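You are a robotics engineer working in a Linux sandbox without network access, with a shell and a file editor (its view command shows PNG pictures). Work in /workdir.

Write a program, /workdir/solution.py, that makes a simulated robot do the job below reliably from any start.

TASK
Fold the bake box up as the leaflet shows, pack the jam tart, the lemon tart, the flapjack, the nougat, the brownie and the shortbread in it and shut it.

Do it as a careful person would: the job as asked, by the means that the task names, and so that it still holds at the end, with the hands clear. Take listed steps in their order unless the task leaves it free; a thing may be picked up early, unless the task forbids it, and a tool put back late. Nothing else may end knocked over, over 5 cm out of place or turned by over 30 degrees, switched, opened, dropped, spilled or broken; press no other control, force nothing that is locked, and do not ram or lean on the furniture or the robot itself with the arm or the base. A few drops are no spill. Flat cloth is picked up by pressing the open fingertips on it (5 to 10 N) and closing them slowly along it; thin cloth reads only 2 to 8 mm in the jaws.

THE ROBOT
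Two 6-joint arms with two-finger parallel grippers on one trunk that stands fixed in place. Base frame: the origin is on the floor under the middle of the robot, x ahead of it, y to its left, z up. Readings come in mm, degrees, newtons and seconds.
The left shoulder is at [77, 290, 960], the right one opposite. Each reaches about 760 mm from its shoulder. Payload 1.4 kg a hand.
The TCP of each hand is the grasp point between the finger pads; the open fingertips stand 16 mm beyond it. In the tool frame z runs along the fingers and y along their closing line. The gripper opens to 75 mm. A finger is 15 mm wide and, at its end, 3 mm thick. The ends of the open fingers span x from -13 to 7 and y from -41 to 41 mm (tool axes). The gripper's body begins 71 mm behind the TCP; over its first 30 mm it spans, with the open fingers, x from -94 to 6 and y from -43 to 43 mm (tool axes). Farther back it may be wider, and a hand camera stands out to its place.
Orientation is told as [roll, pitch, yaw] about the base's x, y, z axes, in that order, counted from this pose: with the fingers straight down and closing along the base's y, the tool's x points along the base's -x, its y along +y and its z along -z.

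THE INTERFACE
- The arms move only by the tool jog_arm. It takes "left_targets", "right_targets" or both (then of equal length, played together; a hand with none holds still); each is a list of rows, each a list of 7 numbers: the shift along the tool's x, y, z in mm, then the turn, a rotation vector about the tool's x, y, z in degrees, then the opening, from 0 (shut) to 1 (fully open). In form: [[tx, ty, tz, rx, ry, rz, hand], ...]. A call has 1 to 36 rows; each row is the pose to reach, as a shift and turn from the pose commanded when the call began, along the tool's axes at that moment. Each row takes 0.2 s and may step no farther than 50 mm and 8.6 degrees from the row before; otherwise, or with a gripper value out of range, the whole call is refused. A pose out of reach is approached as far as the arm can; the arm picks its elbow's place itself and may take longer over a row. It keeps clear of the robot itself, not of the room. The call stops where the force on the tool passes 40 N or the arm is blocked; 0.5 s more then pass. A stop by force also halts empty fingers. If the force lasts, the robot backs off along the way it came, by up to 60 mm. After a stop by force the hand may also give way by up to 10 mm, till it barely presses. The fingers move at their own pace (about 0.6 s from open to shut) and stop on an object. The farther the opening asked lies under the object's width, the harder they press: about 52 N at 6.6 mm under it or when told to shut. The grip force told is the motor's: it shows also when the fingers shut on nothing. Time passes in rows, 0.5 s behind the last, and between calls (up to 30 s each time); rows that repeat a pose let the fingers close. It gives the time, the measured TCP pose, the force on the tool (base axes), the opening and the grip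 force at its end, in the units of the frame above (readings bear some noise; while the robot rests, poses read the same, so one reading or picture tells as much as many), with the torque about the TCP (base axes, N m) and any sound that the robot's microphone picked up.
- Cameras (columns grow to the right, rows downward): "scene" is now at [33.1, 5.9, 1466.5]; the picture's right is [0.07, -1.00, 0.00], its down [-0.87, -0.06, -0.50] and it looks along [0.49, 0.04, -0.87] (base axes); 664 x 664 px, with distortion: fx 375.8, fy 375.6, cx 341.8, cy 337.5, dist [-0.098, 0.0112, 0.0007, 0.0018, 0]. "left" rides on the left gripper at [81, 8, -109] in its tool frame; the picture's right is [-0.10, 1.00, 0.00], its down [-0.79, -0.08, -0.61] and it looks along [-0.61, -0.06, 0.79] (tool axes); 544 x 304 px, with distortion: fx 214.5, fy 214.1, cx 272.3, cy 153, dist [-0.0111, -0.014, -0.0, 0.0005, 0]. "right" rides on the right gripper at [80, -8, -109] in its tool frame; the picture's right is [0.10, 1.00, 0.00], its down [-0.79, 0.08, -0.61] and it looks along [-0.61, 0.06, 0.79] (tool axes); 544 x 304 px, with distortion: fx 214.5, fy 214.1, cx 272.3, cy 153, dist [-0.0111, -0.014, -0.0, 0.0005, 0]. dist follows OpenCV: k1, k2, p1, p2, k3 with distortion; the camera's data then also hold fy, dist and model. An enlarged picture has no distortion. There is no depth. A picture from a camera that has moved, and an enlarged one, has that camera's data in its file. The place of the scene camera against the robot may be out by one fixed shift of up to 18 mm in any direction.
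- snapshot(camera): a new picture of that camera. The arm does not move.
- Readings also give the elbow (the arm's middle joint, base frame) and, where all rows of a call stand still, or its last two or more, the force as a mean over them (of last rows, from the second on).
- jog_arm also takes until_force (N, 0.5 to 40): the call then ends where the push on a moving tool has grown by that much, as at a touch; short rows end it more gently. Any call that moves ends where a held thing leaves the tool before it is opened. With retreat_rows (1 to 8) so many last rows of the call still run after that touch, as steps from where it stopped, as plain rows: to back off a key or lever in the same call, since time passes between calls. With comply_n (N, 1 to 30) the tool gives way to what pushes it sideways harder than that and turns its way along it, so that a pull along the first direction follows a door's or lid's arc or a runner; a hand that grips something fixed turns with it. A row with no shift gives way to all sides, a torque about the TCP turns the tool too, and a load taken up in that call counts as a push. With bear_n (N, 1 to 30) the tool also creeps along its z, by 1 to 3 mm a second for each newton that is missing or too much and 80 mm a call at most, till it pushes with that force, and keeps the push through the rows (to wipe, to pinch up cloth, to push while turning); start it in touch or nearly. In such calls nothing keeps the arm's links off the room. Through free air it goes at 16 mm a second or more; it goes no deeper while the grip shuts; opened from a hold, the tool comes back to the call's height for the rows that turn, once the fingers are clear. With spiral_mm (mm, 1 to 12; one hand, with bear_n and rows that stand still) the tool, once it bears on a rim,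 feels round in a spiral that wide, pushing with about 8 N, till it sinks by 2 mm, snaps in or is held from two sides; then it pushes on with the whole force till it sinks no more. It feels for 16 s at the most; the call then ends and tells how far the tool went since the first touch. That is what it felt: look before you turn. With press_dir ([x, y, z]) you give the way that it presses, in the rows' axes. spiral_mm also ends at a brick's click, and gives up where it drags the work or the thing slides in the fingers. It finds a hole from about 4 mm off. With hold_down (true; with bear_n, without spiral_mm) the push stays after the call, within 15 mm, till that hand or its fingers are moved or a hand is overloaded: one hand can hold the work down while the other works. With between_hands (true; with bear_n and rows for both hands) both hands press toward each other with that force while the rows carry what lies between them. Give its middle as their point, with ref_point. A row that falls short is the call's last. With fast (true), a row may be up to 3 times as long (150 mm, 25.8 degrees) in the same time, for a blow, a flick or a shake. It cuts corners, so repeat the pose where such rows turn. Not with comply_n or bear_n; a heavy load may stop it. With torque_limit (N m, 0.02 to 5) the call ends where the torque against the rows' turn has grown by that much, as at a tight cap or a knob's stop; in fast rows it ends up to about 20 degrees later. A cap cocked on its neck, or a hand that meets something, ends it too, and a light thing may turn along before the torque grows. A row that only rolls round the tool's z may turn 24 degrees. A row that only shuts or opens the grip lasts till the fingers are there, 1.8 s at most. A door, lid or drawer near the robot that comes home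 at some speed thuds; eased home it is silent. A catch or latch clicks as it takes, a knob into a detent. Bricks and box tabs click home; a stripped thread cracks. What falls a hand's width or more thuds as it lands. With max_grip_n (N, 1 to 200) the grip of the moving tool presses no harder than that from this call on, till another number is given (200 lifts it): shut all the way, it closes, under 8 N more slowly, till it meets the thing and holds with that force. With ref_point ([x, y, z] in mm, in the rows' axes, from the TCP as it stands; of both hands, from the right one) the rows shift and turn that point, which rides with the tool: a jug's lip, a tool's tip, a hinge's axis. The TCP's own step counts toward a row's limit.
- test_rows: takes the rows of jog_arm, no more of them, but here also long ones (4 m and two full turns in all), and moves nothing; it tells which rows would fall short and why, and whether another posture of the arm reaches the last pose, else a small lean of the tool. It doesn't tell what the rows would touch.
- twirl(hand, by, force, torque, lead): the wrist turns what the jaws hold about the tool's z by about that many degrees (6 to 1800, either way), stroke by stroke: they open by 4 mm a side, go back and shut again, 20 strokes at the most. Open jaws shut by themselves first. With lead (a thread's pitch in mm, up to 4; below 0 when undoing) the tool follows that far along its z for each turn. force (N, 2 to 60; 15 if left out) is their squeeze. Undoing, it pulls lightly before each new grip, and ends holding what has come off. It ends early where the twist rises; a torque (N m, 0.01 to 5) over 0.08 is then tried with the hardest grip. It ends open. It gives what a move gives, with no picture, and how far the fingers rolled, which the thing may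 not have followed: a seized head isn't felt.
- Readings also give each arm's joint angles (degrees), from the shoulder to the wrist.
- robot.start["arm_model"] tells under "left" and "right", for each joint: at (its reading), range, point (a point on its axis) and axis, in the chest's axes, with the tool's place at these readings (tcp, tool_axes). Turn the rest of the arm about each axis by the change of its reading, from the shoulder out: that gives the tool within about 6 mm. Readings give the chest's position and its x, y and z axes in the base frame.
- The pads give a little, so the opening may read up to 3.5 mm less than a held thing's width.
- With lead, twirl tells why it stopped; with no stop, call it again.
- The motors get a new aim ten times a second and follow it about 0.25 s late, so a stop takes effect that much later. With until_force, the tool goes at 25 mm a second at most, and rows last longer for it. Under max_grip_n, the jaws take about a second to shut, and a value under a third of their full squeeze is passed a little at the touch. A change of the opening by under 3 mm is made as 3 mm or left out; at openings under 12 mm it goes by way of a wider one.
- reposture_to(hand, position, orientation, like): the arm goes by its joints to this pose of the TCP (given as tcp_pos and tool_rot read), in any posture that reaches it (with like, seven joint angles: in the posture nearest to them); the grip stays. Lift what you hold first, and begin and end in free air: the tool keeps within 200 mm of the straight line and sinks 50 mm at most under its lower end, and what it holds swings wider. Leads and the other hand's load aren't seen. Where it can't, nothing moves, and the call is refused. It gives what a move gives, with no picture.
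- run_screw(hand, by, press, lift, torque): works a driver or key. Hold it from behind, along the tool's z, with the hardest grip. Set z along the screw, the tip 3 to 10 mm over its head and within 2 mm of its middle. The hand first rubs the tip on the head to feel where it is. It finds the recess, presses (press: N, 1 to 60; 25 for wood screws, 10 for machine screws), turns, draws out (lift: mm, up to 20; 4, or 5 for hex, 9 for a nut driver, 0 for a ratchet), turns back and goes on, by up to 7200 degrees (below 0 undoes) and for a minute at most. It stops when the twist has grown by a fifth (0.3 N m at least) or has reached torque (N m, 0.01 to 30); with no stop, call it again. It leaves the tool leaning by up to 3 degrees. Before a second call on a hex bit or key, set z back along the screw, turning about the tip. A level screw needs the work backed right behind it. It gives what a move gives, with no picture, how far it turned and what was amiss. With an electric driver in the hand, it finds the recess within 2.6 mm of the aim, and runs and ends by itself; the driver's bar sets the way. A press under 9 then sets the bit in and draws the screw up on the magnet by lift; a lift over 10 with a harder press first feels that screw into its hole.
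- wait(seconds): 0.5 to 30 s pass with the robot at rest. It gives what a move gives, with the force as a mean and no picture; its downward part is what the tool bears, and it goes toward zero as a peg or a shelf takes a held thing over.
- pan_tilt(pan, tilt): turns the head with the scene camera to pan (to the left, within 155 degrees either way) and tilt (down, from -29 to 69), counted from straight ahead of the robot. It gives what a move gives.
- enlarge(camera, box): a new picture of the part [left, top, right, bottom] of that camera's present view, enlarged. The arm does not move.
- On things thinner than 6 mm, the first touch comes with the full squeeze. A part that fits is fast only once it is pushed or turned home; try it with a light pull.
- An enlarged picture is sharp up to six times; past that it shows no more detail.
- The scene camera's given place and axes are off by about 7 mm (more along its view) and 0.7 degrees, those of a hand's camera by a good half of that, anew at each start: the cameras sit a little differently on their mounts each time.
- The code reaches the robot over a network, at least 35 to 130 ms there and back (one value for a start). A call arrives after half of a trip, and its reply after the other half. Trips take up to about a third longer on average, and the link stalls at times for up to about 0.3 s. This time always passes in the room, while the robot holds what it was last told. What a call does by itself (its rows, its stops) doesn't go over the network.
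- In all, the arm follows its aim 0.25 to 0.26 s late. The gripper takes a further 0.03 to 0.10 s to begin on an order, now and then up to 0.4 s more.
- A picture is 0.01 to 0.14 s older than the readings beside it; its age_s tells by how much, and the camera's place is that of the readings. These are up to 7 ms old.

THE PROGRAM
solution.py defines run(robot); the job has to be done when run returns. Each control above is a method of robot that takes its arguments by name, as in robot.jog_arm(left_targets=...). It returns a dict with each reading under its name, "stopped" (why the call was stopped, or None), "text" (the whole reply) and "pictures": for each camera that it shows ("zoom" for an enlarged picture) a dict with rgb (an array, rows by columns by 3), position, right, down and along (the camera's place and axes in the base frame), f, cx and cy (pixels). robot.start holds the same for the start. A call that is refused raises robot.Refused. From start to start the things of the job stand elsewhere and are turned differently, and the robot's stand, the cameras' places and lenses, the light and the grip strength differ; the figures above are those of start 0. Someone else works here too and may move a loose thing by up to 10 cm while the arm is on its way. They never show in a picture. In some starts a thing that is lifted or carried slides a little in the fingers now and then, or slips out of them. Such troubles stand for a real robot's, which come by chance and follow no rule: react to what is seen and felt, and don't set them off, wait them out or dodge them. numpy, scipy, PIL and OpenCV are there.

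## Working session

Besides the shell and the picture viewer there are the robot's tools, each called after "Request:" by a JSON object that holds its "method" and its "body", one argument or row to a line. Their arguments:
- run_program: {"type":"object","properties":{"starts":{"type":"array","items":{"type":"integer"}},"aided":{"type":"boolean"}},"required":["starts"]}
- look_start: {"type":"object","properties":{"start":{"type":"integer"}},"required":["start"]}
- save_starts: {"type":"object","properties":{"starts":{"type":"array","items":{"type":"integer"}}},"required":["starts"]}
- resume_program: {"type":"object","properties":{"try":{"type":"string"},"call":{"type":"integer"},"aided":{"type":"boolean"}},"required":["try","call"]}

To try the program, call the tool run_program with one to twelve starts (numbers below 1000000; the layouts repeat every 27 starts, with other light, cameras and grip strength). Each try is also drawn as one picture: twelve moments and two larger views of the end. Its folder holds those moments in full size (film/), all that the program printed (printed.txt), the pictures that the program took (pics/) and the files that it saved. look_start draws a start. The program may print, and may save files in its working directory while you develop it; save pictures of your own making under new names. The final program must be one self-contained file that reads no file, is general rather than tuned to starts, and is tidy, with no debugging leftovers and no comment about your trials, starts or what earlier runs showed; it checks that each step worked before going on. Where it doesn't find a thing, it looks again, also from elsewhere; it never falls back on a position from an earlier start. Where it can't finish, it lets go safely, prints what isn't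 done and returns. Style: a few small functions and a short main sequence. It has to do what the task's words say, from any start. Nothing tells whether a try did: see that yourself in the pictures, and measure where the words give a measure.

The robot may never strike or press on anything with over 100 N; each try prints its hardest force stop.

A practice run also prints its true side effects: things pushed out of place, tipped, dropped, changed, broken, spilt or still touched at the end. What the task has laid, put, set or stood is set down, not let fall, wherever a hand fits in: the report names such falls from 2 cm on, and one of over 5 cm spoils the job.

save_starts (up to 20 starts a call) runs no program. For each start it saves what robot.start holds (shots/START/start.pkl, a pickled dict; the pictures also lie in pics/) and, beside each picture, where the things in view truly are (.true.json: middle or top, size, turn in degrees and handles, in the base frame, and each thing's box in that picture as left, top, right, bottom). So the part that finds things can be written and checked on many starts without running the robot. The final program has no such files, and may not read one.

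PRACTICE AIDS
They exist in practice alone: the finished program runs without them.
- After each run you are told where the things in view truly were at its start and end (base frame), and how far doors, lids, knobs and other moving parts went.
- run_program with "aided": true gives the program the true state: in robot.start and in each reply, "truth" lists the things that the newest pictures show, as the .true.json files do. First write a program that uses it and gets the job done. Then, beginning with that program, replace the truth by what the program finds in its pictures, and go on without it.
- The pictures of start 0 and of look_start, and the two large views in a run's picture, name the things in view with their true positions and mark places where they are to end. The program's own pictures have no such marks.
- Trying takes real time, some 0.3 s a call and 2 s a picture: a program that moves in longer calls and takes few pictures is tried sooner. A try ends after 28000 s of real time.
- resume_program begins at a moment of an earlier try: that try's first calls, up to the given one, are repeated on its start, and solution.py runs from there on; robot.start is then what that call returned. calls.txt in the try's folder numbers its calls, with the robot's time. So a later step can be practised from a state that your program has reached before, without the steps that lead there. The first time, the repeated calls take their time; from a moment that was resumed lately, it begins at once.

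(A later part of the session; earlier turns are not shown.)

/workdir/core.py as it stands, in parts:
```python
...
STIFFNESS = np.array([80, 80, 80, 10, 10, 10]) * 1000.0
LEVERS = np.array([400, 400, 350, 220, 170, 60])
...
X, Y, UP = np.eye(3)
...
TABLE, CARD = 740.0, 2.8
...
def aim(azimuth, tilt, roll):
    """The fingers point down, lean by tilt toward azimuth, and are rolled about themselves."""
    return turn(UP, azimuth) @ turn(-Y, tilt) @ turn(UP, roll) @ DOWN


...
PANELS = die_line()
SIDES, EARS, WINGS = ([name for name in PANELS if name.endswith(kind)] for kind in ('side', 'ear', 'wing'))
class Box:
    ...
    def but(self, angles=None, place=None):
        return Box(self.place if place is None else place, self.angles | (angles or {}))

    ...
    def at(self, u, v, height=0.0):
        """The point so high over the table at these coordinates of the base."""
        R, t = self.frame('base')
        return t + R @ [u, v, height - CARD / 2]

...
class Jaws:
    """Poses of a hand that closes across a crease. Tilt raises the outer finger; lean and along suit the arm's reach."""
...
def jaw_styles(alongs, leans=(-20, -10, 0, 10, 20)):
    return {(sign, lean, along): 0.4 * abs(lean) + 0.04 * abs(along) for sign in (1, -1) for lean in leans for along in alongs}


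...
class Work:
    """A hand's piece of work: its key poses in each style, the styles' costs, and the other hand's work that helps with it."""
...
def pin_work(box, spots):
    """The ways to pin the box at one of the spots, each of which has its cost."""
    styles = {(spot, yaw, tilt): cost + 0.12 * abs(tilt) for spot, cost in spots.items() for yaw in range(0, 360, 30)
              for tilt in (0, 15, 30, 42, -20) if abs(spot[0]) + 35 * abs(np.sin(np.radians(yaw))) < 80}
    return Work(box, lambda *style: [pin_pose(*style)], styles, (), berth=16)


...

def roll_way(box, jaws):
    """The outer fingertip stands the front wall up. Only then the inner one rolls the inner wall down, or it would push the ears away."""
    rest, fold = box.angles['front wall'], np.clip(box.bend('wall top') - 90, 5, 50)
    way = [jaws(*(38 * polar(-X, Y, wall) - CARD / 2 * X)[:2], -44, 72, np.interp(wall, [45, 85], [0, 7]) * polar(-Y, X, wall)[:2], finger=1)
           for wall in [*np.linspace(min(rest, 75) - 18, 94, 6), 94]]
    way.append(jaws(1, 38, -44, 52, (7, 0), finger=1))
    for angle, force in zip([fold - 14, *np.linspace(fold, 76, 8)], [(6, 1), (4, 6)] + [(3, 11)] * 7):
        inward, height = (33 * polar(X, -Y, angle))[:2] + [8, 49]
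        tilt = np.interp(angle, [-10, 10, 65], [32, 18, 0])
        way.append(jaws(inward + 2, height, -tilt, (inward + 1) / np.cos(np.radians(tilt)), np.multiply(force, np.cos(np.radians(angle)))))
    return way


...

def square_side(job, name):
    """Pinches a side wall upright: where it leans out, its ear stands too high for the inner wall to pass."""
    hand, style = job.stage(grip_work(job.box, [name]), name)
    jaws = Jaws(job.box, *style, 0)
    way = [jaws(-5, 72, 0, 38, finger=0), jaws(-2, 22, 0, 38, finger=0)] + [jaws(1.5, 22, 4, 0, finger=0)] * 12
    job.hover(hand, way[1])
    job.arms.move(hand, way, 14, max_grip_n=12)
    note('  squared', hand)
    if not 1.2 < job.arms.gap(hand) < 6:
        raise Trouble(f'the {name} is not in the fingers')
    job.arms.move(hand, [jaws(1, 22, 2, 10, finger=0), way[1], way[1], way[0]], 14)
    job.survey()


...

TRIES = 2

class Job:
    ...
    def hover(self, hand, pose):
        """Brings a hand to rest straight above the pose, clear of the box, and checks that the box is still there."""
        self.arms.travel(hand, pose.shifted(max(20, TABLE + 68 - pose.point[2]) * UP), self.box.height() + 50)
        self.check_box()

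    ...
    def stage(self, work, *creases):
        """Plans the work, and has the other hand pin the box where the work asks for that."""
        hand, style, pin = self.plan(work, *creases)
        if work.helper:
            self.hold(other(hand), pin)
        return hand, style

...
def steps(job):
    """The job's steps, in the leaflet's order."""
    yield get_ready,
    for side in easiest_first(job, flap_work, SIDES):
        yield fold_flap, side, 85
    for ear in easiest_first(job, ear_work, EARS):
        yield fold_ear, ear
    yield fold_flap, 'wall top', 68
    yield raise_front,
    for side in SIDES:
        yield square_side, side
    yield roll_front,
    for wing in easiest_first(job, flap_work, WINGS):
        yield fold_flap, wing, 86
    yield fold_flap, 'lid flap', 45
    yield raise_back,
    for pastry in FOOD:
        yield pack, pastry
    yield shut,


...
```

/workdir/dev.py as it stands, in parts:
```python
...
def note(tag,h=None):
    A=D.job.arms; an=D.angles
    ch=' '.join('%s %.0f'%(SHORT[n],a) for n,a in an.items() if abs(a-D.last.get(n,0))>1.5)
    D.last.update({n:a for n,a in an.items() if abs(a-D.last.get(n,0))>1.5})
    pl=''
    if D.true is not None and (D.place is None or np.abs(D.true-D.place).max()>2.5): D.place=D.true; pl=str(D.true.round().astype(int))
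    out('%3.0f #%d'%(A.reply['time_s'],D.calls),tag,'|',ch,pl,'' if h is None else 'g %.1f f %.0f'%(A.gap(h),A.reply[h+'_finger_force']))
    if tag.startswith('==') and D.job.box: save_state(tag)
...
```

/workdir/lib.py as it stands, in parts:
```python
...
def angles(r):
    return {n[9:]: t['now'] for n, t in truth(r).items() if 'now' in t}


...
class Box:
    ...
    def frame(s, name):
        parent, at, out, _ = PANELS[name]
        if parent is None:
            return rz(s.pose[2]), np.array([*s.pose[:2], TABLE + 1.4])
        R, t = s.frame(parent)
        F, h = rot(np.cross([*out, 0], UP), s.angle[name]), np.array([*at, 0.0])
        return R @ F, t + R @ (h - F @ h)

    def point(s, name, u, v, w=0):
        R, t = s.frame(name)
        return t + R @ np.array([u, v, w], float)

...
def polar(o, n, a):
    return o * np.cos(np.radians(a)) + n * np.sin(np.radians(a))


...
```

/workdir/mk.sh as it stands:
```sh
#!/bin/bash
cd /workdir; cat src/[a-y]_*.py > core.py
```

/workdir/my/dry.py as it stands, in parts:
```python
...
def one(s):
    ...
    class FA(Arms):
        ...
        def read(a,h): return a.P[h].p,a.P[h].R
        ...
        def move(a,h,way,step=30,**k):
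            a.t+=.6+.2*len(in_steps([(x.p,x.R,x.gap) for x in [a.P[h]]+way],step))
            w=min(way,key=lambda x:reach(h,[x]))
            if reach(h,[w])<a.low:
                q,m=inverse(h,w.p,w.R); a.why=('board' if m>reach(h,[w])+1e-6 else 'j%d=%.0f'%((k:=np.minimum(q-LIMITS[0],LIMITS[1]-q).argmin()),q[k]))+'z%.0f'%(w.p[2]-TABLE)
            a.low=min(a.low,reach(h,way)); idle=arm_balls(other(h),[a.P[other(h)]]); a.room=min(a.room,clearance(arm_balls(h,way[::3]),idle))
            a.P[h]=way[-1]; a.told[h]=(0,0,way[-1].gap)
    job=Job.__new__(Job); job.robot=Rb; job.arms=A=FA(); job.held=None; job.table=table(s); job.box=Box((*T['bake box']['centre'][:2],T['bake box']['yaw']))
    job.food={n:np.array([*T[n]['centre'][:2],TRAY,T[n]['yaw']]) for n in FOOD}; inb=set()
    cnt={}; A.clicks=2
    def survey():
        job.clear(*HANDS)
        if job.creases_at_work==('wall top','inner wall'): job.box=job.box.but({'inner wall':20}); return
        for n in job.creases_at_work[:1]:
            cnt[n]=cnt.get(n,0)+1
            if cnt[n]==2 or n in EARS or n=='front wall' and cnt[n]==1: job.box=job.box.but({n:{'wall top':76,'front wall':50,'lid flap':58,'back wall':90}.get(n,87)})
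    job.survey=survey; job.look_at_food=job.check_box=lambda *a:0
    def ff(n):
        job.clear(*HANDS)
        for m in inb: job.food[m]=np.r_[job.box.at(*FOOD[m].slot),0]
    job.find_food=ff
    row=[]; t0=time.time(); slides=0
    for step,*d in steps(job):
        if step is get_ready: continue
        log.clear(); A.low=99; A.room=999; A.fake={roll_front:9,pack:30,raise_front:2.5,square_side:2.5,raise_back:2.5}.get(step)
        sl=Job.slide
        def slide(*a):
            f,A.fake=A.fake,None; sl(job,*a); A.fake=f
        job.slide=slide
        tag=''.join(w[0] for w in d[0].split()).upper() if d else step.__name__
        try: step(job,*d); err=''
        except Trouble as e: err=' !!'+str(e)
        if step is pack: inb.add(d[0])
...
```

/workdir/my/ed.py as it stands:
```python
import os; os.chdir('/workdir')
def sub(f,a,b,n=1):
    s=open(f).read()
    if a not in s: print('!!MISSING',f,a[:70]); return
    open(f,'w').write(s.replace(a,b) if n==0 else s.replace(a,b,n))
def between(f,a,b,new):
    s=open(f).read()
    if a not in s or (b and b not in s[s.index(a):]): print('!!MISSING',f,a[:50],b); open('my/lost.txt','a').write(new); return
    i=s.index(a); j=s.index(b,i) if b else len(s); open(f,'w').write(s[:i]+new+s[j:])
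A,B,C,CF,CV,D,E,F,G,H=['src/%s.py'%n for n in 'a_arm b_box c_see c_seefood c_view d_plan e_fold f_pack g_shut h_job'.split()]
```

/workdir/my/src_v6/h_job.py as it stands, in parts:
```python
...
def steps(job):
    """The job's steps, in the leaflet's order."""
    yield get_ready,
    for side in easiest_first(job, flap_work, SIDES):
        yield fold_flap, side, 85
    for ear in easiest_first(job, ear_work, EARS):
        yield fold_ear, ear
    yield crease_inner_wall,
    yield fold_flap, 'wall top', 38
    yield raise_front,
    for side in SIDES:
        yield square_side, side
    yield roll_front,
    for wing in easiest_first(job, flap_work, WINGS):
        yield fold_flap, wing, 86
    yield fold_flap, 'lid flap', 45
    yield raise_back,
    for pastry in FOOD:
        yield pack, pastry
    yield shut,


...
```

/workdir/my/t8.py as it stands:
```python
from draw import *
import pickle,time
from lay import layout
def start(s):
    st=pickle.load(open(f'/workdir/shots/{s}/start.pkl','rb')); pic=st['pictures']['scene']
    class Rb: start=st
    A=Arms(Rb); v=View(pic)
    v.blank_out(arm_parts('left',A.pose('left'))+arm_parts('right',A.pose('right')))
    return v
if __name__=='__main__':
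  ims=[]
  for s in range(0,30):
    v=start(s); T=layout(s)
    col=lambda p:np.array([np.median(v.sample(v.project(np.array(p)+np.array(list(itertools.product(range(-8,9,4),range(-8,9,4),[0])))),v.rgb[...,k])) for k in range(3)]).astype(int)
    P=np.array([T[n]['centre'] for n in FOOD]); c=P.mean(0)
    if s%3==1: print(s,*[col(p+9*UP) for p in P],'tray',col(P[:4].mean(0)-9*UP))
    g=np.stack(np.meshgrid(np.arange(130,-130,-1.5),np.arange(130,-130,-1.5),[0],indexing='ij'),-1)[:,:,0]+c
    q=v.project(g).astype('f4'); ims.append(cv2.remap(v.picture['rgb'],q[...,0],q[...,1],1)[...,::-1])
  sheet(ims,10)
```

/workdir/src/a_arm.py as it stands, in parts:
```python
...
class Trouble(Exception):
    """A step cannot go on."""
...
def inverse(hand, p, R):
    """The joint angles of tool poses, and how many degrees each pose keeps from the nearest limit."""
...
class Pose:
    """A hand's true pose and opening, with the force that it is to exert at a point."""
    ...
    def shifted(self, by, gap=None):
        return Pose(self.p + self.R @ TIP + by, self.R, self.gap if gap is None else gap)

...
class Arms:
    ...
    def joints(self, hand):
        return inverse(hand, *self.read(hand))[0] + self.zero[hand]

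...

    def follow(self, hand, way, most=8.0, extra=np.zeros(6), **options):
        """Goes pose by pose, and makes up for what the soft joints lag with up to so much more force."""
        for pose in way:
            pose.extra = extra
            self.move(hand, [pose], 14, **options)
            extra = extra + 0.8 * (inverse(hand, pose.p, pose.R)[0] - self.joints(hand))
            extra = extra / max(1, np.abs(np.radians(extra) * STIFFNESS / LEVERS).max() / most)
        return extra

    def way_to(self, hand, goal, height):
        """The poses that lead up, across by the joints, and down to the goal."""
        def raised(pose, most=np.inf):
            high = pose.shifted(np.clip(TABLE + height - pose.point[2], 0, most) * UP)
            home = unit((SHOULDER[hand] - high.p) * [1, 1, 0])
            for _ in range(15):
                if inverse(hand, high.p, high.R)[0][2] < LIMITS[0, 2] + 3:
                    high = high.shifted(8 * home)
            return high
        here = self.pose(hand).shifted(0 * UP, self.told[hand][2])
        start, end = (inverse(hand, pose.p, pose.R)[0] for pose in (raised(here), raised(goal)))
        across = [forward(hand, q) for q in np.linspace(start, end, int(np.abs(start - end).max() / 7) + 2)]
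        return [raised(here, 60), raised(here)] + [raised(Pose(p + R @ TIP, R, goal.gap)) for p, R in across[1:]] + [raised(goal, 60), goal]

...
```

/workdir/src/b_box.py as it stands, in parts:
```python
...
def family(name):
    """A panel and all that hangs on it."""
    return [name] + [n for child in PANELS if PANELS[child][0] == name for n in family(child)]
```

```bash
cd /workdir; cp -r src my/src_v7; cat > my/e1.py <<'EOF'
from ed import *
between(E,'def roll_way','def square_side','''def roll_pose(jaws, wall, fold, force=(0, 0)):
    """The inner fingertip is on the inner wall, folded so far from the front wall, and the outer one comes to back that."""
    links = (47.2, wall), (6.7, wall + min(fold, 90)), (24, wall + fold), (CARD / 2, wall + fold - 90)
    tip = CARD / 2 * Y + sum(length * polar(-X, Y, angle) for length, angle in links)
    tilt = np.clip(np.degrees(np.arctan2(tip[1] - 27, tip[0] + CARD / 2)), 0, 50)
    gap = (tip @ polar(Y, X, wall) + CARD / 2) / np.sin(np.radians(wall + tilt)) + np.interp(fold, [50, 100], [6, 0])
    return jaws(*tip[:2], -tilt, gap, force)


def roll_way(box, jaws):
    """The front wall is stood up first. Only then is the inner wall rolled down, or it would push the ears away."""
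    rest, fold = box.angles['front wall'], min(box.bend('wall top'), 120)
    way = [roll_pose(jaws, rest - 10, fold - 12)]
    for wall, bend, force in np.linspace((rest, fold, 0), (88, max(fold, 45), 4), 6):
        way.append(roll_pose(jaws, wall, bend, force * polar(-Y, X, wall + 30)[:2]))
    for bend in np.linspace(bend, 160, 12)[1:]:
        way.append(roll_pose(jaws, 89, bend, (3.5, np.interp(bend, [45, 65, 120, 160], [5, 10, 10.5, 4]))))
    return way


def roll_work(box):
    def keys(box, *style):
        jaws = Jaws(box, 'front wall', *style)
        return [*roll_way(box, jaws)[::6], jaws(8, CARD, 0, 10)]
    pins = {(u, v): abs(v - 100) / 40 for v in (100, 45, 160) for u in (0, -40, 40)}
    return Work(box, keys, jaw_styles((-16, 0, 16)), family('front wall') + EARS[::2], pin_work(box, pins))


def roll_front(job):
    """Rolls the inner wall down over the ears and squeezes its tabs along the floor, up to their slots."""
    arms = job.arms
    hand, style = job.stage(roll_work(job.box), 'front wall', 'wall top')
    jaws = Jaws(job.box, 'front wall', *style)
    way = roll_way(job.box, jaws)
    job.hover(hand, way[0].shifted(10 * UP + 15 * jaws.out))
    arms.follow(hand, way, 8, tries=3, max_grip_n=30)
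    note('  rolled', hand)
    for height in (24, CARD):
        arms.move(hand, [jaws(-CARD / 2, height, 0, 9.5, (1, 4), finger=1, squeeze=8)] * 10, max_grip_n=60)
        note('  squeezed %.1f' % (arms.pose(hand).point[2] - TABLE), hand)
        gap = arms.gap(hand)
        arms.move(hand, [jaws(-3, CARD, 0, min(gap + 6, 75), (0, 14 * (height > CARD)), finger=1)] * 6, 12)
    loose = jaws(3.2, 6, 0, min(gap + (20 if gap < 11 else 50), 75), finger=0)
    arms.move(hand, [loose] * 3 + [loose.shifted(70 * UP)], 12)
    note('  loose', hand)
    if not 7.3 < gap < 11:
        raise Trouble('the inner wall does not go down')
    job.box = job.box.but(dict.fromkeys(family('front wall'), 90))
    job.survey()


def press_tabs(job):
    """Presses on the wall top with both fingertips, harder and harder, until the tabs click into their slots."""
    def keys(box, yaw, tilt, inward=5.5, force=0):
        return [Pose(box.at(0, inward - 76.5, 50), aim(box.place[2] + yaw, tilt, 0), 40, -force * UP)]
    arms, styles = job.arms, {(yaw, tilt): 0.6 * abs(tilt) for yaw in (90, 270) for tilt in range(-15, 16, 5)}
    hand, style = job.stage(Work(job.box, keys, styles, PANELS), 'front wall', 'wall top')
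    job.hover(hand, *keys(job.box, *style))
    for inward in (5.5, 9.5, 1.5):
        top, = keys(job.box, *style, inward)
        arms.follow(hand, [top.shifted(14 * UP), top.shifted(7 * UP)], 2)
        for force in (2, 9, 16, 23, 29):
            arms.move(hand, keys(job.box, *style, inward, force) * 3, 10)
            note('  press %s %s' % (force, np.round((arms.pose(hand).point - top.point) @ job.box.frame('base')[0], 1)))
            if arms.clicks >= 2 or arms.pose(hand).point[2] < TABLE + 40:
                break
        arms.move(hand, [top, top.shifted(20 * UP)], 10)
        if arms.clicks >= 2:
            return
    raise Trouble('the tabs do not click home')


def lock_front(job):
    """Locks the front wall round the ears, and with them the sides."""
    for part in (roll_front, press_tabs):
        if job.arms.clicks < 2:
            part(job)
    job.locked, job.creases_at_work = family('front wall') + SIDES + EARS[::2], ()
    job.box = job.box.but(dict.fromkeys(job.locked, 90))
    job.survey()


''')
between(A,'    def follow','    def way_to','''    def follow(self, hand, way, most=8.0, extra=np.zeros(6), tries=1, **options):
        """Goes pose by pose, and makes up for what the soft joints lag with up to so much more force."""
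        for pose in way:
            for _ in range(tries):
                pose.extra = extra
                self.move(hand, [pose], 14, **options)
                extra = extra + 0.8 * (inverse(hand, pose.p, pose.R)[0] - self.joints(hand))
                extra = extra / max(1, np.abs(np.radians(extra) * STIFFNESS / LEVERS).max() / most)
                if np.linalg.norm(self.pose(hand).p - pose.p) < 7:
                    break
        return extra

''')
sub(H,"'wall top', 68","'wall top', 38")
sub(H,"yield roll_front,","yield lock_front,")
sub(H,"TRIES = 2","TRIES = 3")
s=open('my/dry.py').read()
s=s.replace("cnt={}; A.clicks=2","cnt={}; A.clicks=0").replace("'wall top':76","'wall top':50").replace("{roll_front:9","{lock_front:9")
s=s.replace("            a.P[h]=way[-1];","            a.clicks+=2*(way[-1].gap==40 and way[-1].force[2]<-15)\n            a.P[h]=way[-1];")
s=s.replace("        for n in job.creases_at_work[:1]:\n","        for n in job.creases_at_work[:1]:\n            if n=='front wall' and job.box.angles[n]>80: return\n            if n=='front wall': job.box=job.box.but({'wall top':24})\n")
open('my/dry.py','w').write(s)
EOF
PYTHONPATH=my python3 my/e1.py; ./mk.sh; grep -h -A1 carried runs/06[59]_*/log.txt runs/070*/log.txt | cut -c1-120; cd my; time python3 dry.py 6 | cut -c1-260
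```

```text
896 #333   carried | IW -6 WT 13 FW 86 RFE 89 RS 80 [389 125 -26   0] g 2.2 f 32
904 #337   look46 0.87 [-10   0   0] z-0.4 t0.6 FW=61 WT=3 | IW -1 WT 27 FW 47 RFE 78  
--
927 #348   carried | LS 86 IW -4 WT 14 FW 82 RFE 88 [442 127 -53   0] g 2.5 f 31
935 #352   look50 0.97 [-9 -3  0] z1.3 t1.2 FW=37 WT=40 | LFE 88 IW 1 WT 27 FW 45 RFE 78  
--
851 #326   carried | RS 82 FW 76 WT 18 IW -1 LFE 86 [414 246  16   0] g 2.6 f 33
859 #330   look44 0.67 [52  3  6] z0.1 t0.2 FW=46 WT=15 | FW 41 WT 28 IW 3 LFE 76 LS 80  
--
893 #335   carried | LFE 84 WT 30 IW -4 FW 67 LS 80 [440 225   4   0] g 2.7 f 32
901 #339   look45 0.85 [ 7  0 -1] z-0.9 t0.5 FW=38 WT=29 | LFE 77 WT 33 IW -1 FW 36 RS 83 [442 223   5   0] 
--
957 #369   carried | BW 7 FW 3 WT 80 IW 6 [454 184  -5   7] g 3.1 f 33
960 #370 STOP stopped in row 10 (left hand): the force on the tool passed its limit at 56 N (the reading | BW 0 FW 1 WT 
--
1031 #403   carried | BW 6 FW 3 WT 78 IW 7 [447 199 -14   7] g 3.4 f 33
1039 #407   look58 0.75 [-8  1  0] z-1.3 t0.2 FW=2 WT=50 | BW 0 FW 1 WT 49 IW 5 [450 198 -12   0] 
--
1138 #449   carried | BW 8 FW 3 WT 81 [480 101 -58   7] g 2.5 f 34
1146 #453   look64 0.85 [-9 -1  1] z1.7 t0.7 FW=16 WT=46 | BW 0 FW 1 [475 103 -60   0] 
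--
1210 #484   carried | BW 7 FW 3 WT 81 [484 102 -55   7] g 2.5 f 33
1218 #488   look68 0.90 [-8  0  0] z0.2 t0.2 FW=1 WT=53 | BW 0 WT 49 [478 104 -58   0] 
--
818 #315   carried | FW 75 WT 18 IW -0 [405 222  13   0] g 2.6 f 31
826 #319   look43 0.83 [ 9 -6 -1] z0.8 t0.3 FW=38 WT=36 | FW 40 IW 4  
--
869 #325   carried | IW -8 WT 17 FW 84 RFE 89 LS 83 [362  98 -28   0] g 2.6 f 32
876 #329   look44 0.80 [-6  2 -1] z0.7 t0.6 FW=40 WT=49 | IW -1 WT 32 FW 46 RS 84  
--
955 #358   carried | WT 24 IW -5 FW 74 LFE 81 RS 79 [427 223  18   0] g 2.6 f 33
962 #362   look49 0.79 [6 2 1] z0.9 t0.3 FW=32 WT=46 | IW -1 FW 40 RFE 80 LFE 77  
--
1112 #152   carried | LS 86 IW -3 WT 10 FW 83 RFE 88  g 2.2 f 34
1130 #160   s11 0.95 [0 1 0] FW=45 !WT=25 | IW 1 FW 46 RFE 76 RS 79  
--
1022 #77   carried | IW -1 WT 16 FW 75 [410 203  31   0] g 2.4 f 32
1038 #85   s5 0.94 [0 0 0] FW=40 !WT=40 | IW 4 FW 41 RFE 87  
LS ["plan -15 -> 17 (array([-80., -60.,   0.]), 'left', (180, 180, -36))", 'plan 17 left (-1, 20, 0) None', 'plan 17 left (-1, 20, 0) None'] [479. 184.  32.] low 11 room 393 
RS ['plan 20 left (1, -10, -30) None', 'plan 20 left (1, -10, -30) None'] [479. 184.  32.] low 6 room 470 
RBE ['plan 21 left (120, 0, 180, 12) ((-40, -115), 0, 30)'] [479. 184.  32.] low 11 room 69 
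LFE ['plan 17 right (180, 0.6, 120, 24) ((40, 160), 270, 0)'] [479. 184.  32.] low 11 room 79 
LBE ["plan 3 -> 24 (array([-60., -20., -40.]), 'left', ('left side', -1, 0))", 'plan 24 left (180, 0.6, 0, 0) ((40, -115), 30, 15)'] [419. 164.  -8.] low 11 room 55 
RFE ['plan 18 right (120, 0, 180, 24) ((-40, 160), 30, 0)'] [419. 164.  -8.] low 11 room 148 
WT ['plan 24 left (-1, 0, 16) None', 'plan 24 left (-1, 0, 16) None'] [419. 164.  -8.] low 11 room 276 
raise_front ["plan -0 -> 17 (array([ 40., -20., -50.]), 'left', ('left side', 1, 15))", 'plan 17 right (-1, -12, -50) ((0, 15), 330, 30)'] [459. 144. -58.] low 11 room 43 
LS ["plan 25 left ('left side', 1, 0) None"] [459. 144. -58.] low 11 room 449 
RS ["plan 23 left ('right side', -1, 15) None"] [459. 144. -58.] low 11 room 292 
lock_front ['plan 17 right (1, -20, -16) ((-40, 160), 60, 15)', 'plan 25 left (90, 0) None'] [459. 144. -58.] low 6 room 61 
LLW ["plan -34 -> 20 (array([-100.,   40.,  -30.]), 'left', ('left side', 1, 0))", 'plan 20 left (1, -10, -30) None', 'plan 20 left (1, -10, -30) None'] [359. 184. -88.] low 11 room 457 
RLW ['plan 17 left (-1, 20, 0) None', 'plan 17 left (-1, 20, 0) None'] [359. 184. -88.] low 11 room 375 
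LF ["plan -64 -> 25 (array([100., -20.,  80.]), 'left', ('right side', -1, 0))", 'plan 25 left (1, 0, 0) None', 'plan 25 left (1, 0, 0) None'] [459. 164.  -8.] low 3 room 336 
raise_back ["plan 12 -> 19 (array([-80.,  20.,   0.]), 'left', ('left side', -1, 0))", 'plan 19 left (-1, 0, -35) ((0, -20), 90, 30)'] [379. 184.  -8.] low -4 room 49 
JT ["picks {'left': -20, 'right': 20}", "plan 11 -> 20 (array([  40., -120.,    0.]), 'left', ('left side', -1, 0))", 'plan 20 right (0, 15) None'] [419.  64.  -8.] low 11 room 181 
LT ["picks {'left': -84, 'right': 20}", 'plan 21 right (0, 35) None'] [419.  64.  -8.] low 11 room 180 
F ["picks {'left': -3, 'right': 20}", 'plan 20 right (0, 10) None'] [419.  64.  -8.] low 12 room 225 
N ["picks {'left': -58, 'right': 20}", 'plan 24 right (90, 20) None'] [419.  64.  -8.] low 12 room 225 
B ["picks {'left': 14, 'right': 20}", 'plan 20 left (0, 10) None'] [419.  64.  -8.] low 6 room 215 
S ["picks {'left': -23, 'right': 17}", 'plan 25 right (0, 25) None'] [419.  64.  -8.] low 11 room 244 
shut ['plan 21 left (1, -10, 0) (-1, 0, 0)'] [419.  64.  -8.] low 1 room 70 
6 f288 868s cpu24 sl7 
real	0m26.186s
user	0m24.048s
sys	0m0.954s
```

```bash
cd /workdir; for d in runs/068_*; do echo $d $(stat -c %y $d/000*.pkl | cut -c12-19) $(stat -c %y $d/log.txt | cut -c12-19); done; cat > solution.py <<'EOF'
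import sys; sys.path.insert(0,'/workdir')
import dev
def run(robot): dev.run(robot,True)
EOF
sed -i "s/    out('%3.0f #%d'%(A.reply\['time_s'\],D.calls),tag/    out('%3.0f #%d'%(A.reply['time_s'],D.calls)+(time.strftime(' %H:%M') if tag[:2] in('==','EN') else ''),tag/" dev.py; grep -n strftime dev.py; df -h /workdir | tail -1; du -sh runs; which gcc cc; ls runs/068_start28 | head -5; grep -c . runs/068_start28/calls.txt; awk '{print $2}' runs/068_start28/calls.txt | sort | uniq -c | sort -rn | head -3; head -3 runs/068_start28/calls.txt | cut -c1-150
```

```text
runs/068_start28 12:50:36 13:38:33
runs/068_start30 12:51:32 13:34:43
runs/068_start33 12:51:01 13:32:23
runs/068_start38 12:51:15 13:32:47
runs/068_start50 12:50:40 13:37:37
runs/068_start53 12:51:01 13:35:29
runs/068_start61 12:50:41 13:38:08
runs/068_start62 12:50:22 13:34:51
runs/068_start64 12:51:03 13:36:04
runs/068_start66 12:51:02 13:32:39
18:    out('%3.0f #%d'%(A.reply['time_s'],D.calls)+(time.strftime(' %H:%M') if tag[:2] in('==','EN') else ''),tag,'|',ch,pl,'' if h is None else 'g %.1f f %.0f'%(A.gap(h),A.reply[h+'_finger_force']))
/dev/vda        252G  3.9G   78G   5% /
2.3G	runs
000_align.pkl
001_align.pkl
002_align.pkl
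003_food.pkl
0048_111.8.state
611
      1 997.0
      1 994.5
      1 988.6
1 4.5 s jog_arm
2 5.4 s reposture_to
3 9.1 s jog_armwhich: no gcc in (/usr/local/sbin:/usr/local/bin:/usr/sbin:/usr/bin:/sbin:/bin)
which: no cc in (/usr/local/sbin:/usr/local/bin:/usr/sbin:/usr/bin:/sbin:/bin)
```

View /workdir/start0/pics/000_scene.png

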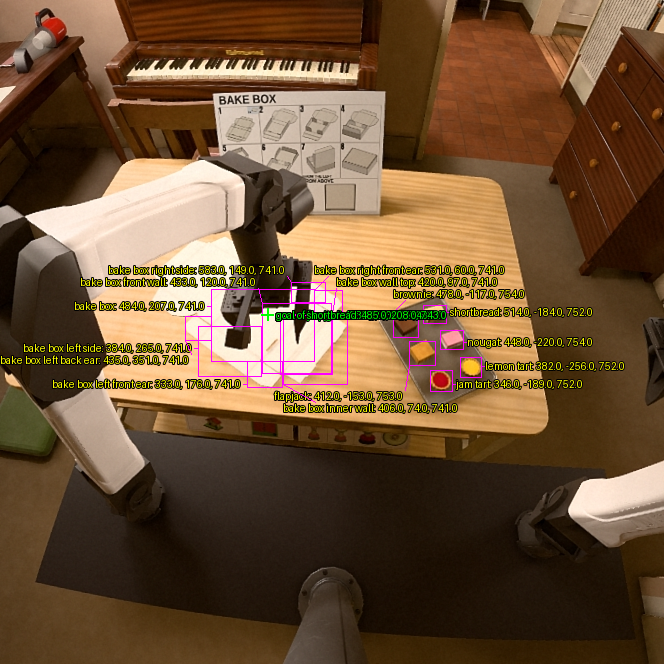

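Request:
{"method": "run_program", "body": {
  "starts": [33,37,38,53,81,83,85,86,90,94,95,96],
  "aided": true
}}

```text
start 33: the program ran to its end; ended at 1453 s after 685 calls; force stops 1, the hardest at 40 N; side effects: none; picture: runs/071_start33/film.png
truly, at the start (base frame, mm): bake box middle [559.0, 244.0, 741.0], turned 32.0 degrees; jam tart middle [459.0, -244.0, 752.0], turned -14.0 degrees; bake box inside top [558.0, 246.0, 743.0], turned 32.0 degrees; lemon tart middle [531.0, -269.0, 752.0], turned -26.0 degrees; flapjack middle [484.0, -174.0, 753.0], turned -15.0 degrees; nougat middle [555.0, -199.0, 754.0], turned -22.0 degrees; brownie middle [508.0, -103.0, 754.0], turned -11.0 degrees; shortbread middle [580.0, -128.0, 752.0], turned -24.0 degrees; bake box left side middle [462.0, 183.0, 741.0], turned to 0.0 degrees (shut 90.0, open 0.0); bake box left back ear middle [409.0, 267.0, 741.0], turned to 0.0 degrees (shut 90.0, open 0.0); bake box left front ear middle [517.0, 96.0, 741.0], turned to -0.0 degrees (shut 90.0, open 0.0); bake box left lid wing middle [364.0, 356.0, 741.0], turned to 0.0 degrees (shut 90.0, open 0.0); bake box back wall middle [505.0, 329.0, 741.0], turned to -0.0 degrees (shut 90.0, open 0.0); bake box front wall middle [613.0, 160.0, 741.0], turned to -0.0 degrees (shut 90.0, open 0.0); bake box wall top middle [627.0, 137.0, 741.0], turned to -0.0 degrees (shut 90.0, open 0.0); bake box inner wall middle [641.0, 115.0, 741.0], turned to 0.0 degrees (shut 90.0, open 0.0)
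truly, at the end (base frame, mm): bake box middle [453.0, 145.0, 742.0], turned -18.0 degrees; jam tart middle [459.0, -244.0, 752.0], turned -14.0 degrees; bake box inside top [453.0, 147.0, 743.0], turned -18.0 degrees; lemon tart middle [531.0, -269.0, 752.0], turned -26.0 degrees; flapjack middle [484.0, -174.0, 753.0], turned -15.0 degrees; nougat middle [555.0, -199.0, 754.0], turned -22.0 degrees; brownie middle [508.0, -103.0, 754.0], turned -11.0 degrees; shortbread middle [580.0, -128.0, 752.0], turned -24.0 degrees; bake box left lid wing middle [416.0, 366.0, 742.0], turned to 0.1 degrees (shut 90.0, open 0.0); bake box left back ear middle [414.0, 236.0, 765.0], turned to 88.0 degrees (shut 90.0, open 0.0); bake box lid flap middle [543.0, 416.0, 742.0], turned to 0.1 degrees (shut 90.0, open 0.0); bake box lid middle [514.0, 330.0, 741.0], turned to 0.0 degrees (shut 90.0, open 0.0); bake box left side middle [366.0, 174.0, 765.0], turned to 90.2 degrees (shut 90.0, open 0.0); bake box back wall middle [484.0, 240.0, 742.0], turned to -0.0 degrees (shut 90.0, open 0.0); baking tray middle [520.0, -186.0, 744.0], turned -19.0 degrees
truly, parts that move: bake box left side turns from 90 (shut) to 0 (open) degrees: 0 at the start, 0 to 155.6 on the way, 90.2 at the end; bake box left back ear turns from 90 (shut) to 0 (open) degrees: 0 at the start, -52.6 to 151.1 on the way, 88 at the end; bake box left front ear turns from 90 (shut) to 0 (open) degrees: -0 at the start, -52.2 to 151.8 on the way, 89.6 at the end; bake box left lid wing turns from 90 (shut) to 0 (open) degrees: 0 at the start, 0 to 0.1 on the way, 0.1 at the end; bake box back wall turns from 90 (shut) to 0 (open) degrees: -0 at the start, -3.4 to 2.7 on the way, -0 at the end; bake box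 front wall turns from 90 (shut) to 0 (open) degrees: -0 at the start, -0.1 to 90.5 on the way, 89.5 at the end; bake box wall top turns from 90 (shut) to 0 (open) degrees: -0 at the start, -0 to 98.5 on the way, 70.4 at the end; bake box inner wall turns from 90 (shut) to 0 (open) degrees: 0 at the start, -2.8 to 108.7 on the way, 105.7 at the end
Not done from this step on: lock front (the tabs do not click home)

start 37: the program ran to its end; ended at 2001 s after 889 calls; force stops 0; side effects: none; picture: runs/071_start37/film.png
truly, at the start (base frame, mm): bake box middle [517.0, 205.0, 741.0], turned -11.0 degrees; jam tart middle [504.0, -238.0, 752.0], turned 111.0 degrees; bake box inside top [518.0, 207.0, 743.0], turned -11.0 degrees; lemon tart middle [482.0, -165.0, 752.0], turned 99.0 degrees; flapjack middle [432.0, -259.0, 753.0], turned 110.0 degrees; nougat middle [410.0, -187.0, 754.0], turned 103.0 degrees; brownie middle [360.0, -281.0, 754.0], turned 114.0 degrees; shortbread middle [338.0, -208.0, 752.0], turned 101.0 degrees; baking tray middle [421.0, -223.0, 744.0], turned 106.0 degrees; bake box left front ear middle [385.0, 126.0, 741.0], turned to -0.0 degrees (shut 90.0, open 0.0); bake box left side middle [404.0, 227.0, 741.0], turned to 0.0 degrees (shut 90.0, open 0.0); bake box inner wall middle [489.0, 54.0, 741.0], turned to 0.0 degrees (shut 90.0, open 0.0); bake box wall top middle [494.0, 80.0, 741.0], turned to -0.0 degrees (shut 90.0, open 0.0); bake box front wall middle [499.0, 107.0, 741.0], turned to -0.0 degrees (shut 90.0, open 0.0); bake box left back ear middle [423.0, 325.0, 741.0], turned to 0.0 degrees (shut 90.0, open 0.0); bake box right front ear middle [611.0, 84.0, 741.0], turned to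 -0.0 degrees (shut 90.0, open 0.0)
truly, at the end (base frame, mm): bake box middle [370.0, 49.0, 741.0], turned -7.0 degrees; bake box inside top [370.0, 51.0, 743.0], turned -7.0 degrees; shortbread middle [362.0, 30.0, 760.0], turned 172.0 degrees; baking tray middle [422.0, -225.0, 744.0], turned 107.0 degrees; bake box wall top middle [361.0, -24.0, 789.0], turned to 83.3 degrees (shut 90.0, open 0.0)
truly, parts that move: bake box left front ear turns from 90 (shut) to 0 (open) degrees: -0 at the start, -49.5 to 149.3 on the way, 89.6 at the end; bake box left side turns from 90 (shut) to 0 (open) degrees: 0 at the start, 0 to 154.8 on the way, 91 at the end; bake box inner wall turns from 90 (shut) to 0 (open) degrees: 0 at the start, 0 to 110.7 on the way, 95.7 at the end; bake box wall top turns from 90 (shut) to 0 (open) degrees: -0 at the start, -0 to 98.7 on the way, 83.3 at the end; bake box front wall turns from 90 (shut) to 0 (open) degrees: -0 at the start, -0.1 to 90.6 on the way, 89.4 at the end; bake box left back ear turns from 90 (shut) to 0 (open) degrees: 0 at the start, -49.9 to 149.2 on the way, 89.5 at the end; bake box right front ear turns from 90 (shut) to 0 (open) degrees: -0 at the start, -73.4 to 140.8 on the way, 89.6 at the end; bake box left lid wing turns from 90 (shut) to 0 (open) degrees: 0 at the start, 0 to 151.5 on the way, 89 at the end

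start 38: the program ran to its end; ended at 2474 s after 1033 calls; force stops 0; side effects: none; picture: runs/071_start38/film.png
truly, at the start (base frame, mm): bake box middle [394.0, 178.0, 741.0], turned -37.0 degrees; jam tart middle [528.0, -101.0, 752.0], turned -163.0 degrees; bake box inside top [395.0, 179.0, 743.0], turned -37.0 degrees; lemon tart middle [454.0, -116.0, 752.0], turned -175.0 degrees; flapjack middle [543.0, -174.0, 753.0], turned -164.0 degrees; nougat middle [469.0, -190.0, 754.0], turned -171.0 degrees; brownie middle [558.0, -248.0, 754.0], turned -160.0 degrees; shortbread middle [484.0, -263.0, 752.0], turned -173.0 degrees; bake box inner wall middle [300.0, 56.0, 741.0], turned to 0.0 degrees (shut 90.0, open 0.0); bake box wall top middle [316.0, 77.0, 741.0], turned to -0.0 degrees (shut 90.0, open 0.0); bake box front wall middle [333.0, 98.0, 741.0], turned to -0.0 degrees (shut 90.0, open 0.0); bake box left front ear middle [240.0, 167.0, 741.0], turned to -0.0 degrees (shut 90.0, open 0.0); bake box right front ear middle [423.0, 27.0, 741.0], turned to -0.0 degrees (shut 90.0, open 0.0); baking tray middle [506.0, -182.0, 744.0], turned -168.0 degrees; bake box left side middle [302.0, 248.0, 741.0], turned to 0.0 degrees (shut 90.0, open 0.0); bake box right side middle [485.0, 108.0, 741.0], turned to 0.0 degrees (shut 90.0, open 0.0)
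truly, at the end (base frame, mm): bake box middle [406.0, 155.0, 741.0], turned 9.0 degrees; bake box inside top [405.0, 156.0, 743.0], turned 9.0 degrees; lemon tart middle [433.0, 191.0, 751.0], turned -133.0 degrees; flapjack middle [374.0, 115.0, 752.0], turned -81.0 degrees; nougat middle [412.0, 145.0, 753.0], turned -81.0 degrees; brownie middle [458.0, 139.0, 753.0], turned -81.0 degrees; shortbread middle [384.0, 200.0, 751.0], turned -81.0 degrees; bake box left back ear middle [330.0, 217.0, 765.0], turned to 89.4 degrees (shut 90.0, open 0.0); bake box back wall middle [394.0, 231.0, 765.0], turned to 87.6 degrees (shut 90.0, open 0.0); bake box left lid wing middle [320.0, 146.0, 767.0], turned to 93.3 degrees (shut 90.0, open 0.0); bake box lid middle [405.0, 162.0, 785.0], turned to 95.1 degrees (shut 90.0, open 0.0); baking tray middle [508.0, -183.0, 744.0], turned -169.0 degrees; bake box left side middle [315.0, 140.0, 765.0], turned to 89.6 degrees (shut 90.0, open 0.0)
truly, parts that move: bake box inner wall turns from 90 (shut) to 0 (open) degrees: 0 at the start, -2.3 to 106.5 on the way, 98.2 at the end; bake box wall top turns from 90 (shut) to 0 (open) degrees: -0 at the start, -0.1 to 98.9 on the way, 81.5 at the end; bake box front wall turns from 90 (shut) to 0 (open) degrees: -0 at the start, -0 to 90.5 on the way, 89.5 at the end; bake box left front ear turns from 90 (shut) to 0 (open) degrees: -0 at the start, -32.6 to 151.2 on the way, 89.6 at the end; bake box right front ear turns from 90 (shut) to 0 (open) degrees: -0 at the start, -46 to 150.2 on the way, 89.6 at the end; bake box left side turns from 90 (shut) to 0 (open) degrees: 0 at the start, 0 to 147.8 on the way, 89.6 at the end; bake box right side turns from 90 (shut)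 to 0 (open) degrees: 0 at the start, 0 to 153.6 on the way, 89.9 at the end; bake box left back ear turns from 90 (shut) to 0 (open) degrees: 0 at the start, -32.6 to 146.4 on the way, 89.4 at the end

start 53: the program ran to its end; ended at 2056 s after 917 calls; force stops 0; side effects: none; picture: runs/071_start53/film.png
truly, at the start (base frame, mm): bake box middle [345.0, 235.0, 741.0], turned -15.0 degrees; jam tart middle [228.0, -167.0, 752.0], turned 0.0 degrees; bake box inside top [345.0, 236.0, 743.0], turned -15.0 degrees; lemon tart middle [304.0, -173.0, 752.0], turned -12.0 degrees; flapjack middle [235.0, -93.0, 753.0], turned -1.0 degrees; nougat middle [310.0, -99.0, 754.0], turned -8.0 degrees; brownie middle [241.0, -18.0, 754.0], turned 3.0 degrees; shortbread middle [316.0, -24.0, 752.0], turned -10.0 degrees; bake box wall top middle [312.0, 112.0, 741.0], turned to -0.0 degrees (shut 90.0, open 0.0); bake box inner wall middle [305.0, 86.0, 741.0], turned to 0.0 degrees (shut 90.0, open 0.0); bake box front wall middle [319.0, 138.0, 741.0], turned to -0.0 degrees (shut 90.0, open 0.0); baking tray middle [272.0, -96.0, 744.0], turned -5.0 degrees; bake box right front ear middle [430.0, 106.0, 741.0], turned to -0.0 degrees (shut 90.0, open 0.0); bake box left front ear middle [207.0, 165.0, 741.0], turned to -0.0 degrees (shut 90.0, open 0.0); bake box right side middle [456.0, 205.0, 741.0], turned to 0.0 degrees (shut 90.0, open 0.0); bake box left side middle [234.0, 264.0, 741.0], turned to 0.0 degrees (shut 90.0, open 0.0)
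truly, at the end (base frame, mm): bake box middle [375.0, 211.0, 741.0], turned -107.0 degrees; jam tart middle [413.0, 245.0, 751.0], turned -123.0 degrees; bake box inside top [377.0, 211.0, 743.0], turned -107.0 degrees; lemon tart middle [391.0, 167.0, 751.0], turned -56.0 degrees; flapjack middle [358.0, 261.0, 752.0], turned 163.0 degrees; nougat middle [375.0, 214.0, 753.0], turned -17.0 degrees; brownie middle [336.0, 181.0, 753.0], turned -17.0 degrees; shortbread middle [307.0, -15.0, 751.0], turned -21.0 degrees; bake box wall top middle [305.0, 233.0, 789.0], turned to 80.9 degrees (shut 90.0, open 0.0); bake box left side middle [403.0, 299.0, 765.0], turned to 88.8 degrees (shut 90.0, open 0.0); bake box front wall middle [302.0, 234.0, 765.0], turned to 89.5 degrees (shut 90.0, open 0.0); bake box inner wall middle [309.0, 232.0, 766.0], turned to 98.1 degrees (shut 90.0, open 0.0); bake box right front ear middle [287.0, 173.0, 765.0], turned to 89.6 degrees (shut 90.0, open 0.0); bake box left back ear middle [465.0, 252.0, 766.0], turned to 88.9 degrees (shut 90.0, open 0.0); baking tray middle [272.0, -97.0, 744.0], turned -5.0 degrees
truly, parts that move: bake box wall top turns from 90 (shut) to 0 (open) degrees: -0 at the start, -0 to 97.3 on the way, 80.9 at the end; bake box inner wall turns from 90 (shut) to 0 (open) degrees: 0 at the start, -0.8 to 110.1 on the way, 98.1 at the end; bake box front wall turns from 90 (shut) to 0 (open) degrees: -0 at the start, -0.6 to 90 on the way, 89.5 at the end; bake box right front ear turns from 90 (shut) to 0 (open) degrees: -0 at the start, -37.5 to 135.4 on the way, 89.6 at the end; bake box left front ear turns from 90 (shut) to 0 (open) degrees: -0 at the start, -24.1 to 146.5 on the way, 89.6 at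 the end; bake box right side turns from 90 (shut) to 0 (open) degrees: 0 at the start, 0 to 151.1 on the way, 89.1 at the end; bake box left side turns from 90 (shut) to 0 (open) degrees: 0 at the start, 0 to 144.8 on the way, 88.8 at the end; bake box left lid wing turns from 90 (shut) to 0 (open) degrees: 0 at the start, 0 to 150.8 on the way, 88.4 at the end
Not done from this step on: pack shortbread (the shortbread is not in the fingers)

start 81: the program ran to its end; ended at 1975 s after 910 calls; force stops 2, the hardest at 40 N; side effects: none; picture: runs/071_start81/film.png
truly, at the start (base frame, mm): bake box middle [484.0, 207.0, 741.0], turned -30.0 degrees; jam tart middle [346.0, -189.0, 752.0], turned -56.0 degrees; bake box inside top [485.0, 208.0, 743.0], turned -30.0 degrees; lemon tart middle [382.0, -256.0, 752.0], turned -68.0 degrees; flapjack middle [412.0, -153.0, 753.0], turned -57.0 degrees; nougat middle [448.0, -220.0, 754.0], turned -64.0 degrees; brownie middle [478.0, -117.0, 754.0], turned -53.0 degrees; shortbread middle [514.0, -184.0, 752.0], turned -66.0 degrees; baking tray middle [430.0, -187.0, 744.0], turned -61.0 degrees; bake box left front ear middle [333.0, 176.0, 741.0], turned to -0.0 degrees (shut 90.0, open 0.0); bake box inner wall middle [406.0, 74.0, 741.0], turned to 0.0 degrees (shut 90.0, open 0.0); bake box wall top middle [420.0, 97.0, 741.0], turned to -0.0 degrees (shut 90.0, open 0.0); bake box front wall middle [433.0, 120.0, 741.0], turned to -0.0 degrees (shut 90.0, open 0.0); bake box left side middle [384.0, 265.0, 741.0], turned to 0.0 degrees (shut 90.0, open 0.0); bake box right front ear middle [531.0, 60.0, 741.0], turned to -0.0 degrees (shut 90.0, open 0.0); bake box right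 side middle [583.0, 149.0, 741.0], turned to 0.0 degrees (shut 90.0, open 0.0)
truly, at the end (base frame, mm): bake box middle [356.0, 143.0, 741.0], turned -7.0 degrees; bake box inside top [356.0, 144.0, 743.0], turned -7.0 degrees; brownie middle [390.0, 114.0, 753.0], turned -7.0 degrees; shortbread middle [347.0, 122.0, 751.0], turned 83.0 degrees; bake box left back ear middle [300.0, 223.0, 765.0], turned to 89.4 degrees (shut 90.0, open 0.0); bake box back wall middle [365.0, 220.0, 765.0], turned to 87.5 degrees (shut 90.0, open 0.0); baking tray middle [431.0, -189.0, 744.0], turned -61.0 degrees; bake box left lid wing middle [271.0, 158.0, 767.0], turned to 90.9 degrees (shut 90.0, open 0.0); bake box left side middle [265.0, 153.0, 765.0], turned to 89.7 degrees (shut 90.0, open 0.0); bake box lid middle [357.0, 150.0, 785.0], turned to 95.2 degrees (shut 90.0, open 0.0)
truly, parts that move: bake box left front ear turns from 90 (shut) to 0 (open) degrees: -0 at the start, -34.6 to 150.4 on the way, 89.6 at the end; bake box inner wall turns from 90 (shut) to 0 (open) degrees: 0 at the start, -0.9 to 105.7 on the way, 98.1 at the end; bake box wall top turns from 90 (shut) to 0 (open) degrees: -0 at the start, -0 to 98.8 on the way, 81 at the end; bake box front wall turns from 90 (shut) to 0 (open) degrees: -0 at the start, -0.1 to 90.5 on the way, 89.5 at the end; bake box left side turns from 90 (shut) to 0 (open) degrees: 0 at the start, 0 to 150.3 on the way, 89.7 at the end; bake box right front ear turns from 90 (shut) to 0 (open) degrees: -0 at the start, -57.9 to 138.5 on the way, 89.6 at the end; bake box right side turns from 90 (shut) to 0 (open) degrees: 0 at the start, 0 to 157.5 on the way, 90.6 at the end; bake box left back ear turns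 from 90 (shut) to 0 (open) degrees: 0 at the start, -35.1 to 147.6 on the way, 89.4 at the end

start 83: the program ran to its end; ended at 1359 s after 636 calls; force stops 0; side effects: none; picture: runs/071_start83/film.png
truly, at the start (base frame, mm): bake box middle [393.0, 192.0, 741.0], turned 7.0 degrees; jam tart middle [399.0, -97.0, 752.0], turned -138.0 degrees; bake box inside top [392.0, 194.0, 743.0], turned 7.0 degrees; lemon tart middle [339.0, -143.0, 752.0], turned -150.0 degrees; flapjack middle [444.0, -157.0, 753.0], turned -139.0 degrees; nougat middle [384.0, -203.0, 754.0], turned -146.0 degrees; brownie middle [489.0, -217.0, 754.0], turned -135.0 degrees; shortbread middle [429.0, -263.0, 752.0], turned -148.0 degrees; bake box left front ear middle [291.0, 77.0, 741.0], turned to -0.0 degrees (shut 90.0, open 0.0); bake box front wall middle [405.0, 92.0, 741.0], turned to -0.0 degrees (shut 90.0, open 0.0); bake box left side middle [278.0, 178.0, 741.0], turned to 0.0 degrees (shut 90.0, open 0.0); bake box wall top middle [408.0, 66.0, 741.0], turned to -0.0 degrees (shut 90.0, open 0.0); baking tray middle [414.0, -180.0, 744.0], turned -143.0 degrees; bake box inner wall middle [411.0, 40.0, 741.0], turned to 0.0 degrees (shut 90.0, open 0.0); bake box left back ear middle [267.0, 277.0, 741.0], turned to 0.0 degrees (shut 90.0, open 0.0); bake box back wall middle [381.0, 292.0, 741.0], turned to -0.0 degrees (shut 90.0, open 0.0)
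truly, at the end (base frame, mm): bake box middle [393.0, 148.0, 742.0], turned -15.0 degrees; jam tart middle [399.0, -97.0, 752.0], turned -138.0 degrees; bake box inside top [393.0, 149.0, 743.0], turned -15.0 degrees; lemon tart middle [339.0, -143.0, 752.0], turned -150.0 degrees; flapjack middle [444.0, -157.0, 753.0], turned -139.0 degrees; nougat middle [384.0, -203.0, 754.0], turned -146.0 degrees; brownie middle [489.0, -217.0, 754.0], turned -135.0 degrees; shortbread middle [429.0, -263.0, 752.0], turned -148.0 degrees; bake box left lid wing middle [343.0, 366.0, 742.0], turned to 0.3 degrees (shut 90.0, open 0.0); bake box lid flap middle [467.0, 423.0, 742.0], turned to 0.6 degrees (shut 90.0, open 0.0); bake box lid middle [444.0, 336.0, 741.0], turned to 0.0 degrees (shut 90.0, open 0.0); bake box left back ear middle [348.0, 236.0, 767.0], turned to 88.6 degrees (shut 90.0, open 0.0); bake box back wall middle [419.0, 244.0, 741.0], turned to -0.0 degrees (shut 90.0, open 0.0); bake box left side middle [303.0, 172.0, 765.0], turned to 86.4 degrees (shut 90.0, open 0.0); baking tray middle [414.0, -180.0, 744.0], turned -143.0 degrees; bake box right lid wing middle [546.0, 312.0, 742.0], turned to 0.2 degrees (shut 90.0, open 0.0)
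truly, parts that move: bake box left front ear turns from 90 (shut) to 0 (open) degrees: -0 at the start, -23.4 to 154.5 on the way, 92 at the end; bake box front wall turns from 90 (shut) to 0 (open) degrees: -0 at the start, -0.1 to 90.7 on the way, 51.9 at the end; bake box left side turns from 90 (shut) to 0 (open) degrees: 0 at the start, 0 to 144.5 on the way, 86.4 at the end; bake box wall top turns from 90 (shut) to 0 (open) degrees: -0 at the start, -0.1 to 97.4 on the way, 50.1 at the end; bake box inner wall turns from 90 (shut) to 0 (open) degrees: 0 at the start, -4.8 to 109.6 on the way, 64.3 at the end; bake box left back ear turns from 90 (shut) to 0 (open) degrees: 0 at the start, -23.4 to 153.3 on the way, 88.6 at the end; bake box back wall turns from 90 (shut) to 0 (open) degrees: -0 at the start, -2.1 to 2.4 on the way, -0 at the end; bake box left lid wing turns from 90 (shut) to 0 (open) degrees: 0 at the start, 0 to 0.3 on the way, 0.3 at the end
Not done from this step on: lock front (the tabs do not click home)

start 85: the program ran to its end; ended at 2090 s after 919 calls; force stops 0; side effects: none; picture: runs/071_start85/film.png
truly, at the start (base frame, mm): bake box middle [462.0, 114.0, 741.0], turned -40.0 degrees; jam tart middle [435.0, -348.0, 752.0], turned 24.0 degrees; bake box inside top [463.0, 115.0, 743.0], turned -40.0 degrees; lemon tart middle [506.0, -323.0, 752.0], turned 12.0 degrees; flapjack middle [410.0, -277.0, 753.0], turned 23.0 degrees; nougat middle [482.0, -252.0, 754.0], turned 16.0 degrees; brownie middle [385.0, -206.0, 754.0], turned 27.0 degrees; shortbread middle [457.0, -181.0, 752.0], turned 14.0 degrees; bake box left front ear middle [308.0, 109.0, 741.0], turned to -0.0 degrees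 (shut 90.0, open 0.0); bake box inner wall middle [364.0, -4.0, 741.0], turned to 0.0 degrees (shut 90.0, open 0.0); bake box wall top middle [381.0, 16.0, 741.0], turned to -0.0 degrees (shut 90.0, open 0.0); bake box front wall middle [398.0, 37.0, 741.0], turned to -0.0 degrees (shut 90.0, open 0.0); bake box left side middle [373.0, 188.0, 741.0], turned to 0.0 degrees (shut 90.0, open 0.0); bake box right front ear middle [485.0, -38.0, 741.0], turned to -0.0 degrees (shut 90.0, open 0.0); baking tray middle [446.0, -264.0, 744.0], turned 19.0 degrees; bake box right side middle [550.0, 40.0, 741.0], turned to 0.0 degrees (shut 90.0, open 0.0)
truly, at the end (base frame, mm): bake box middle [377.0, 45.0, 741.0], turned -7.0 degrees; bake box inside top [377.0, 47.0, 743.0], turned -7.0 degrees; brownie middle [414.0, 17.0, 753.0], turned 83.0 degrees; shortbread middle [378.0, 69.0, 771.0], turned -7.0 degrees; baking tray middle [446.0, -265.0, 744.0], turned 19.0 degrees; bake box left back ear middle [320.0, 125.0, 765.0], turned to 89.4 degrees (shut 90.0, open 0.0)
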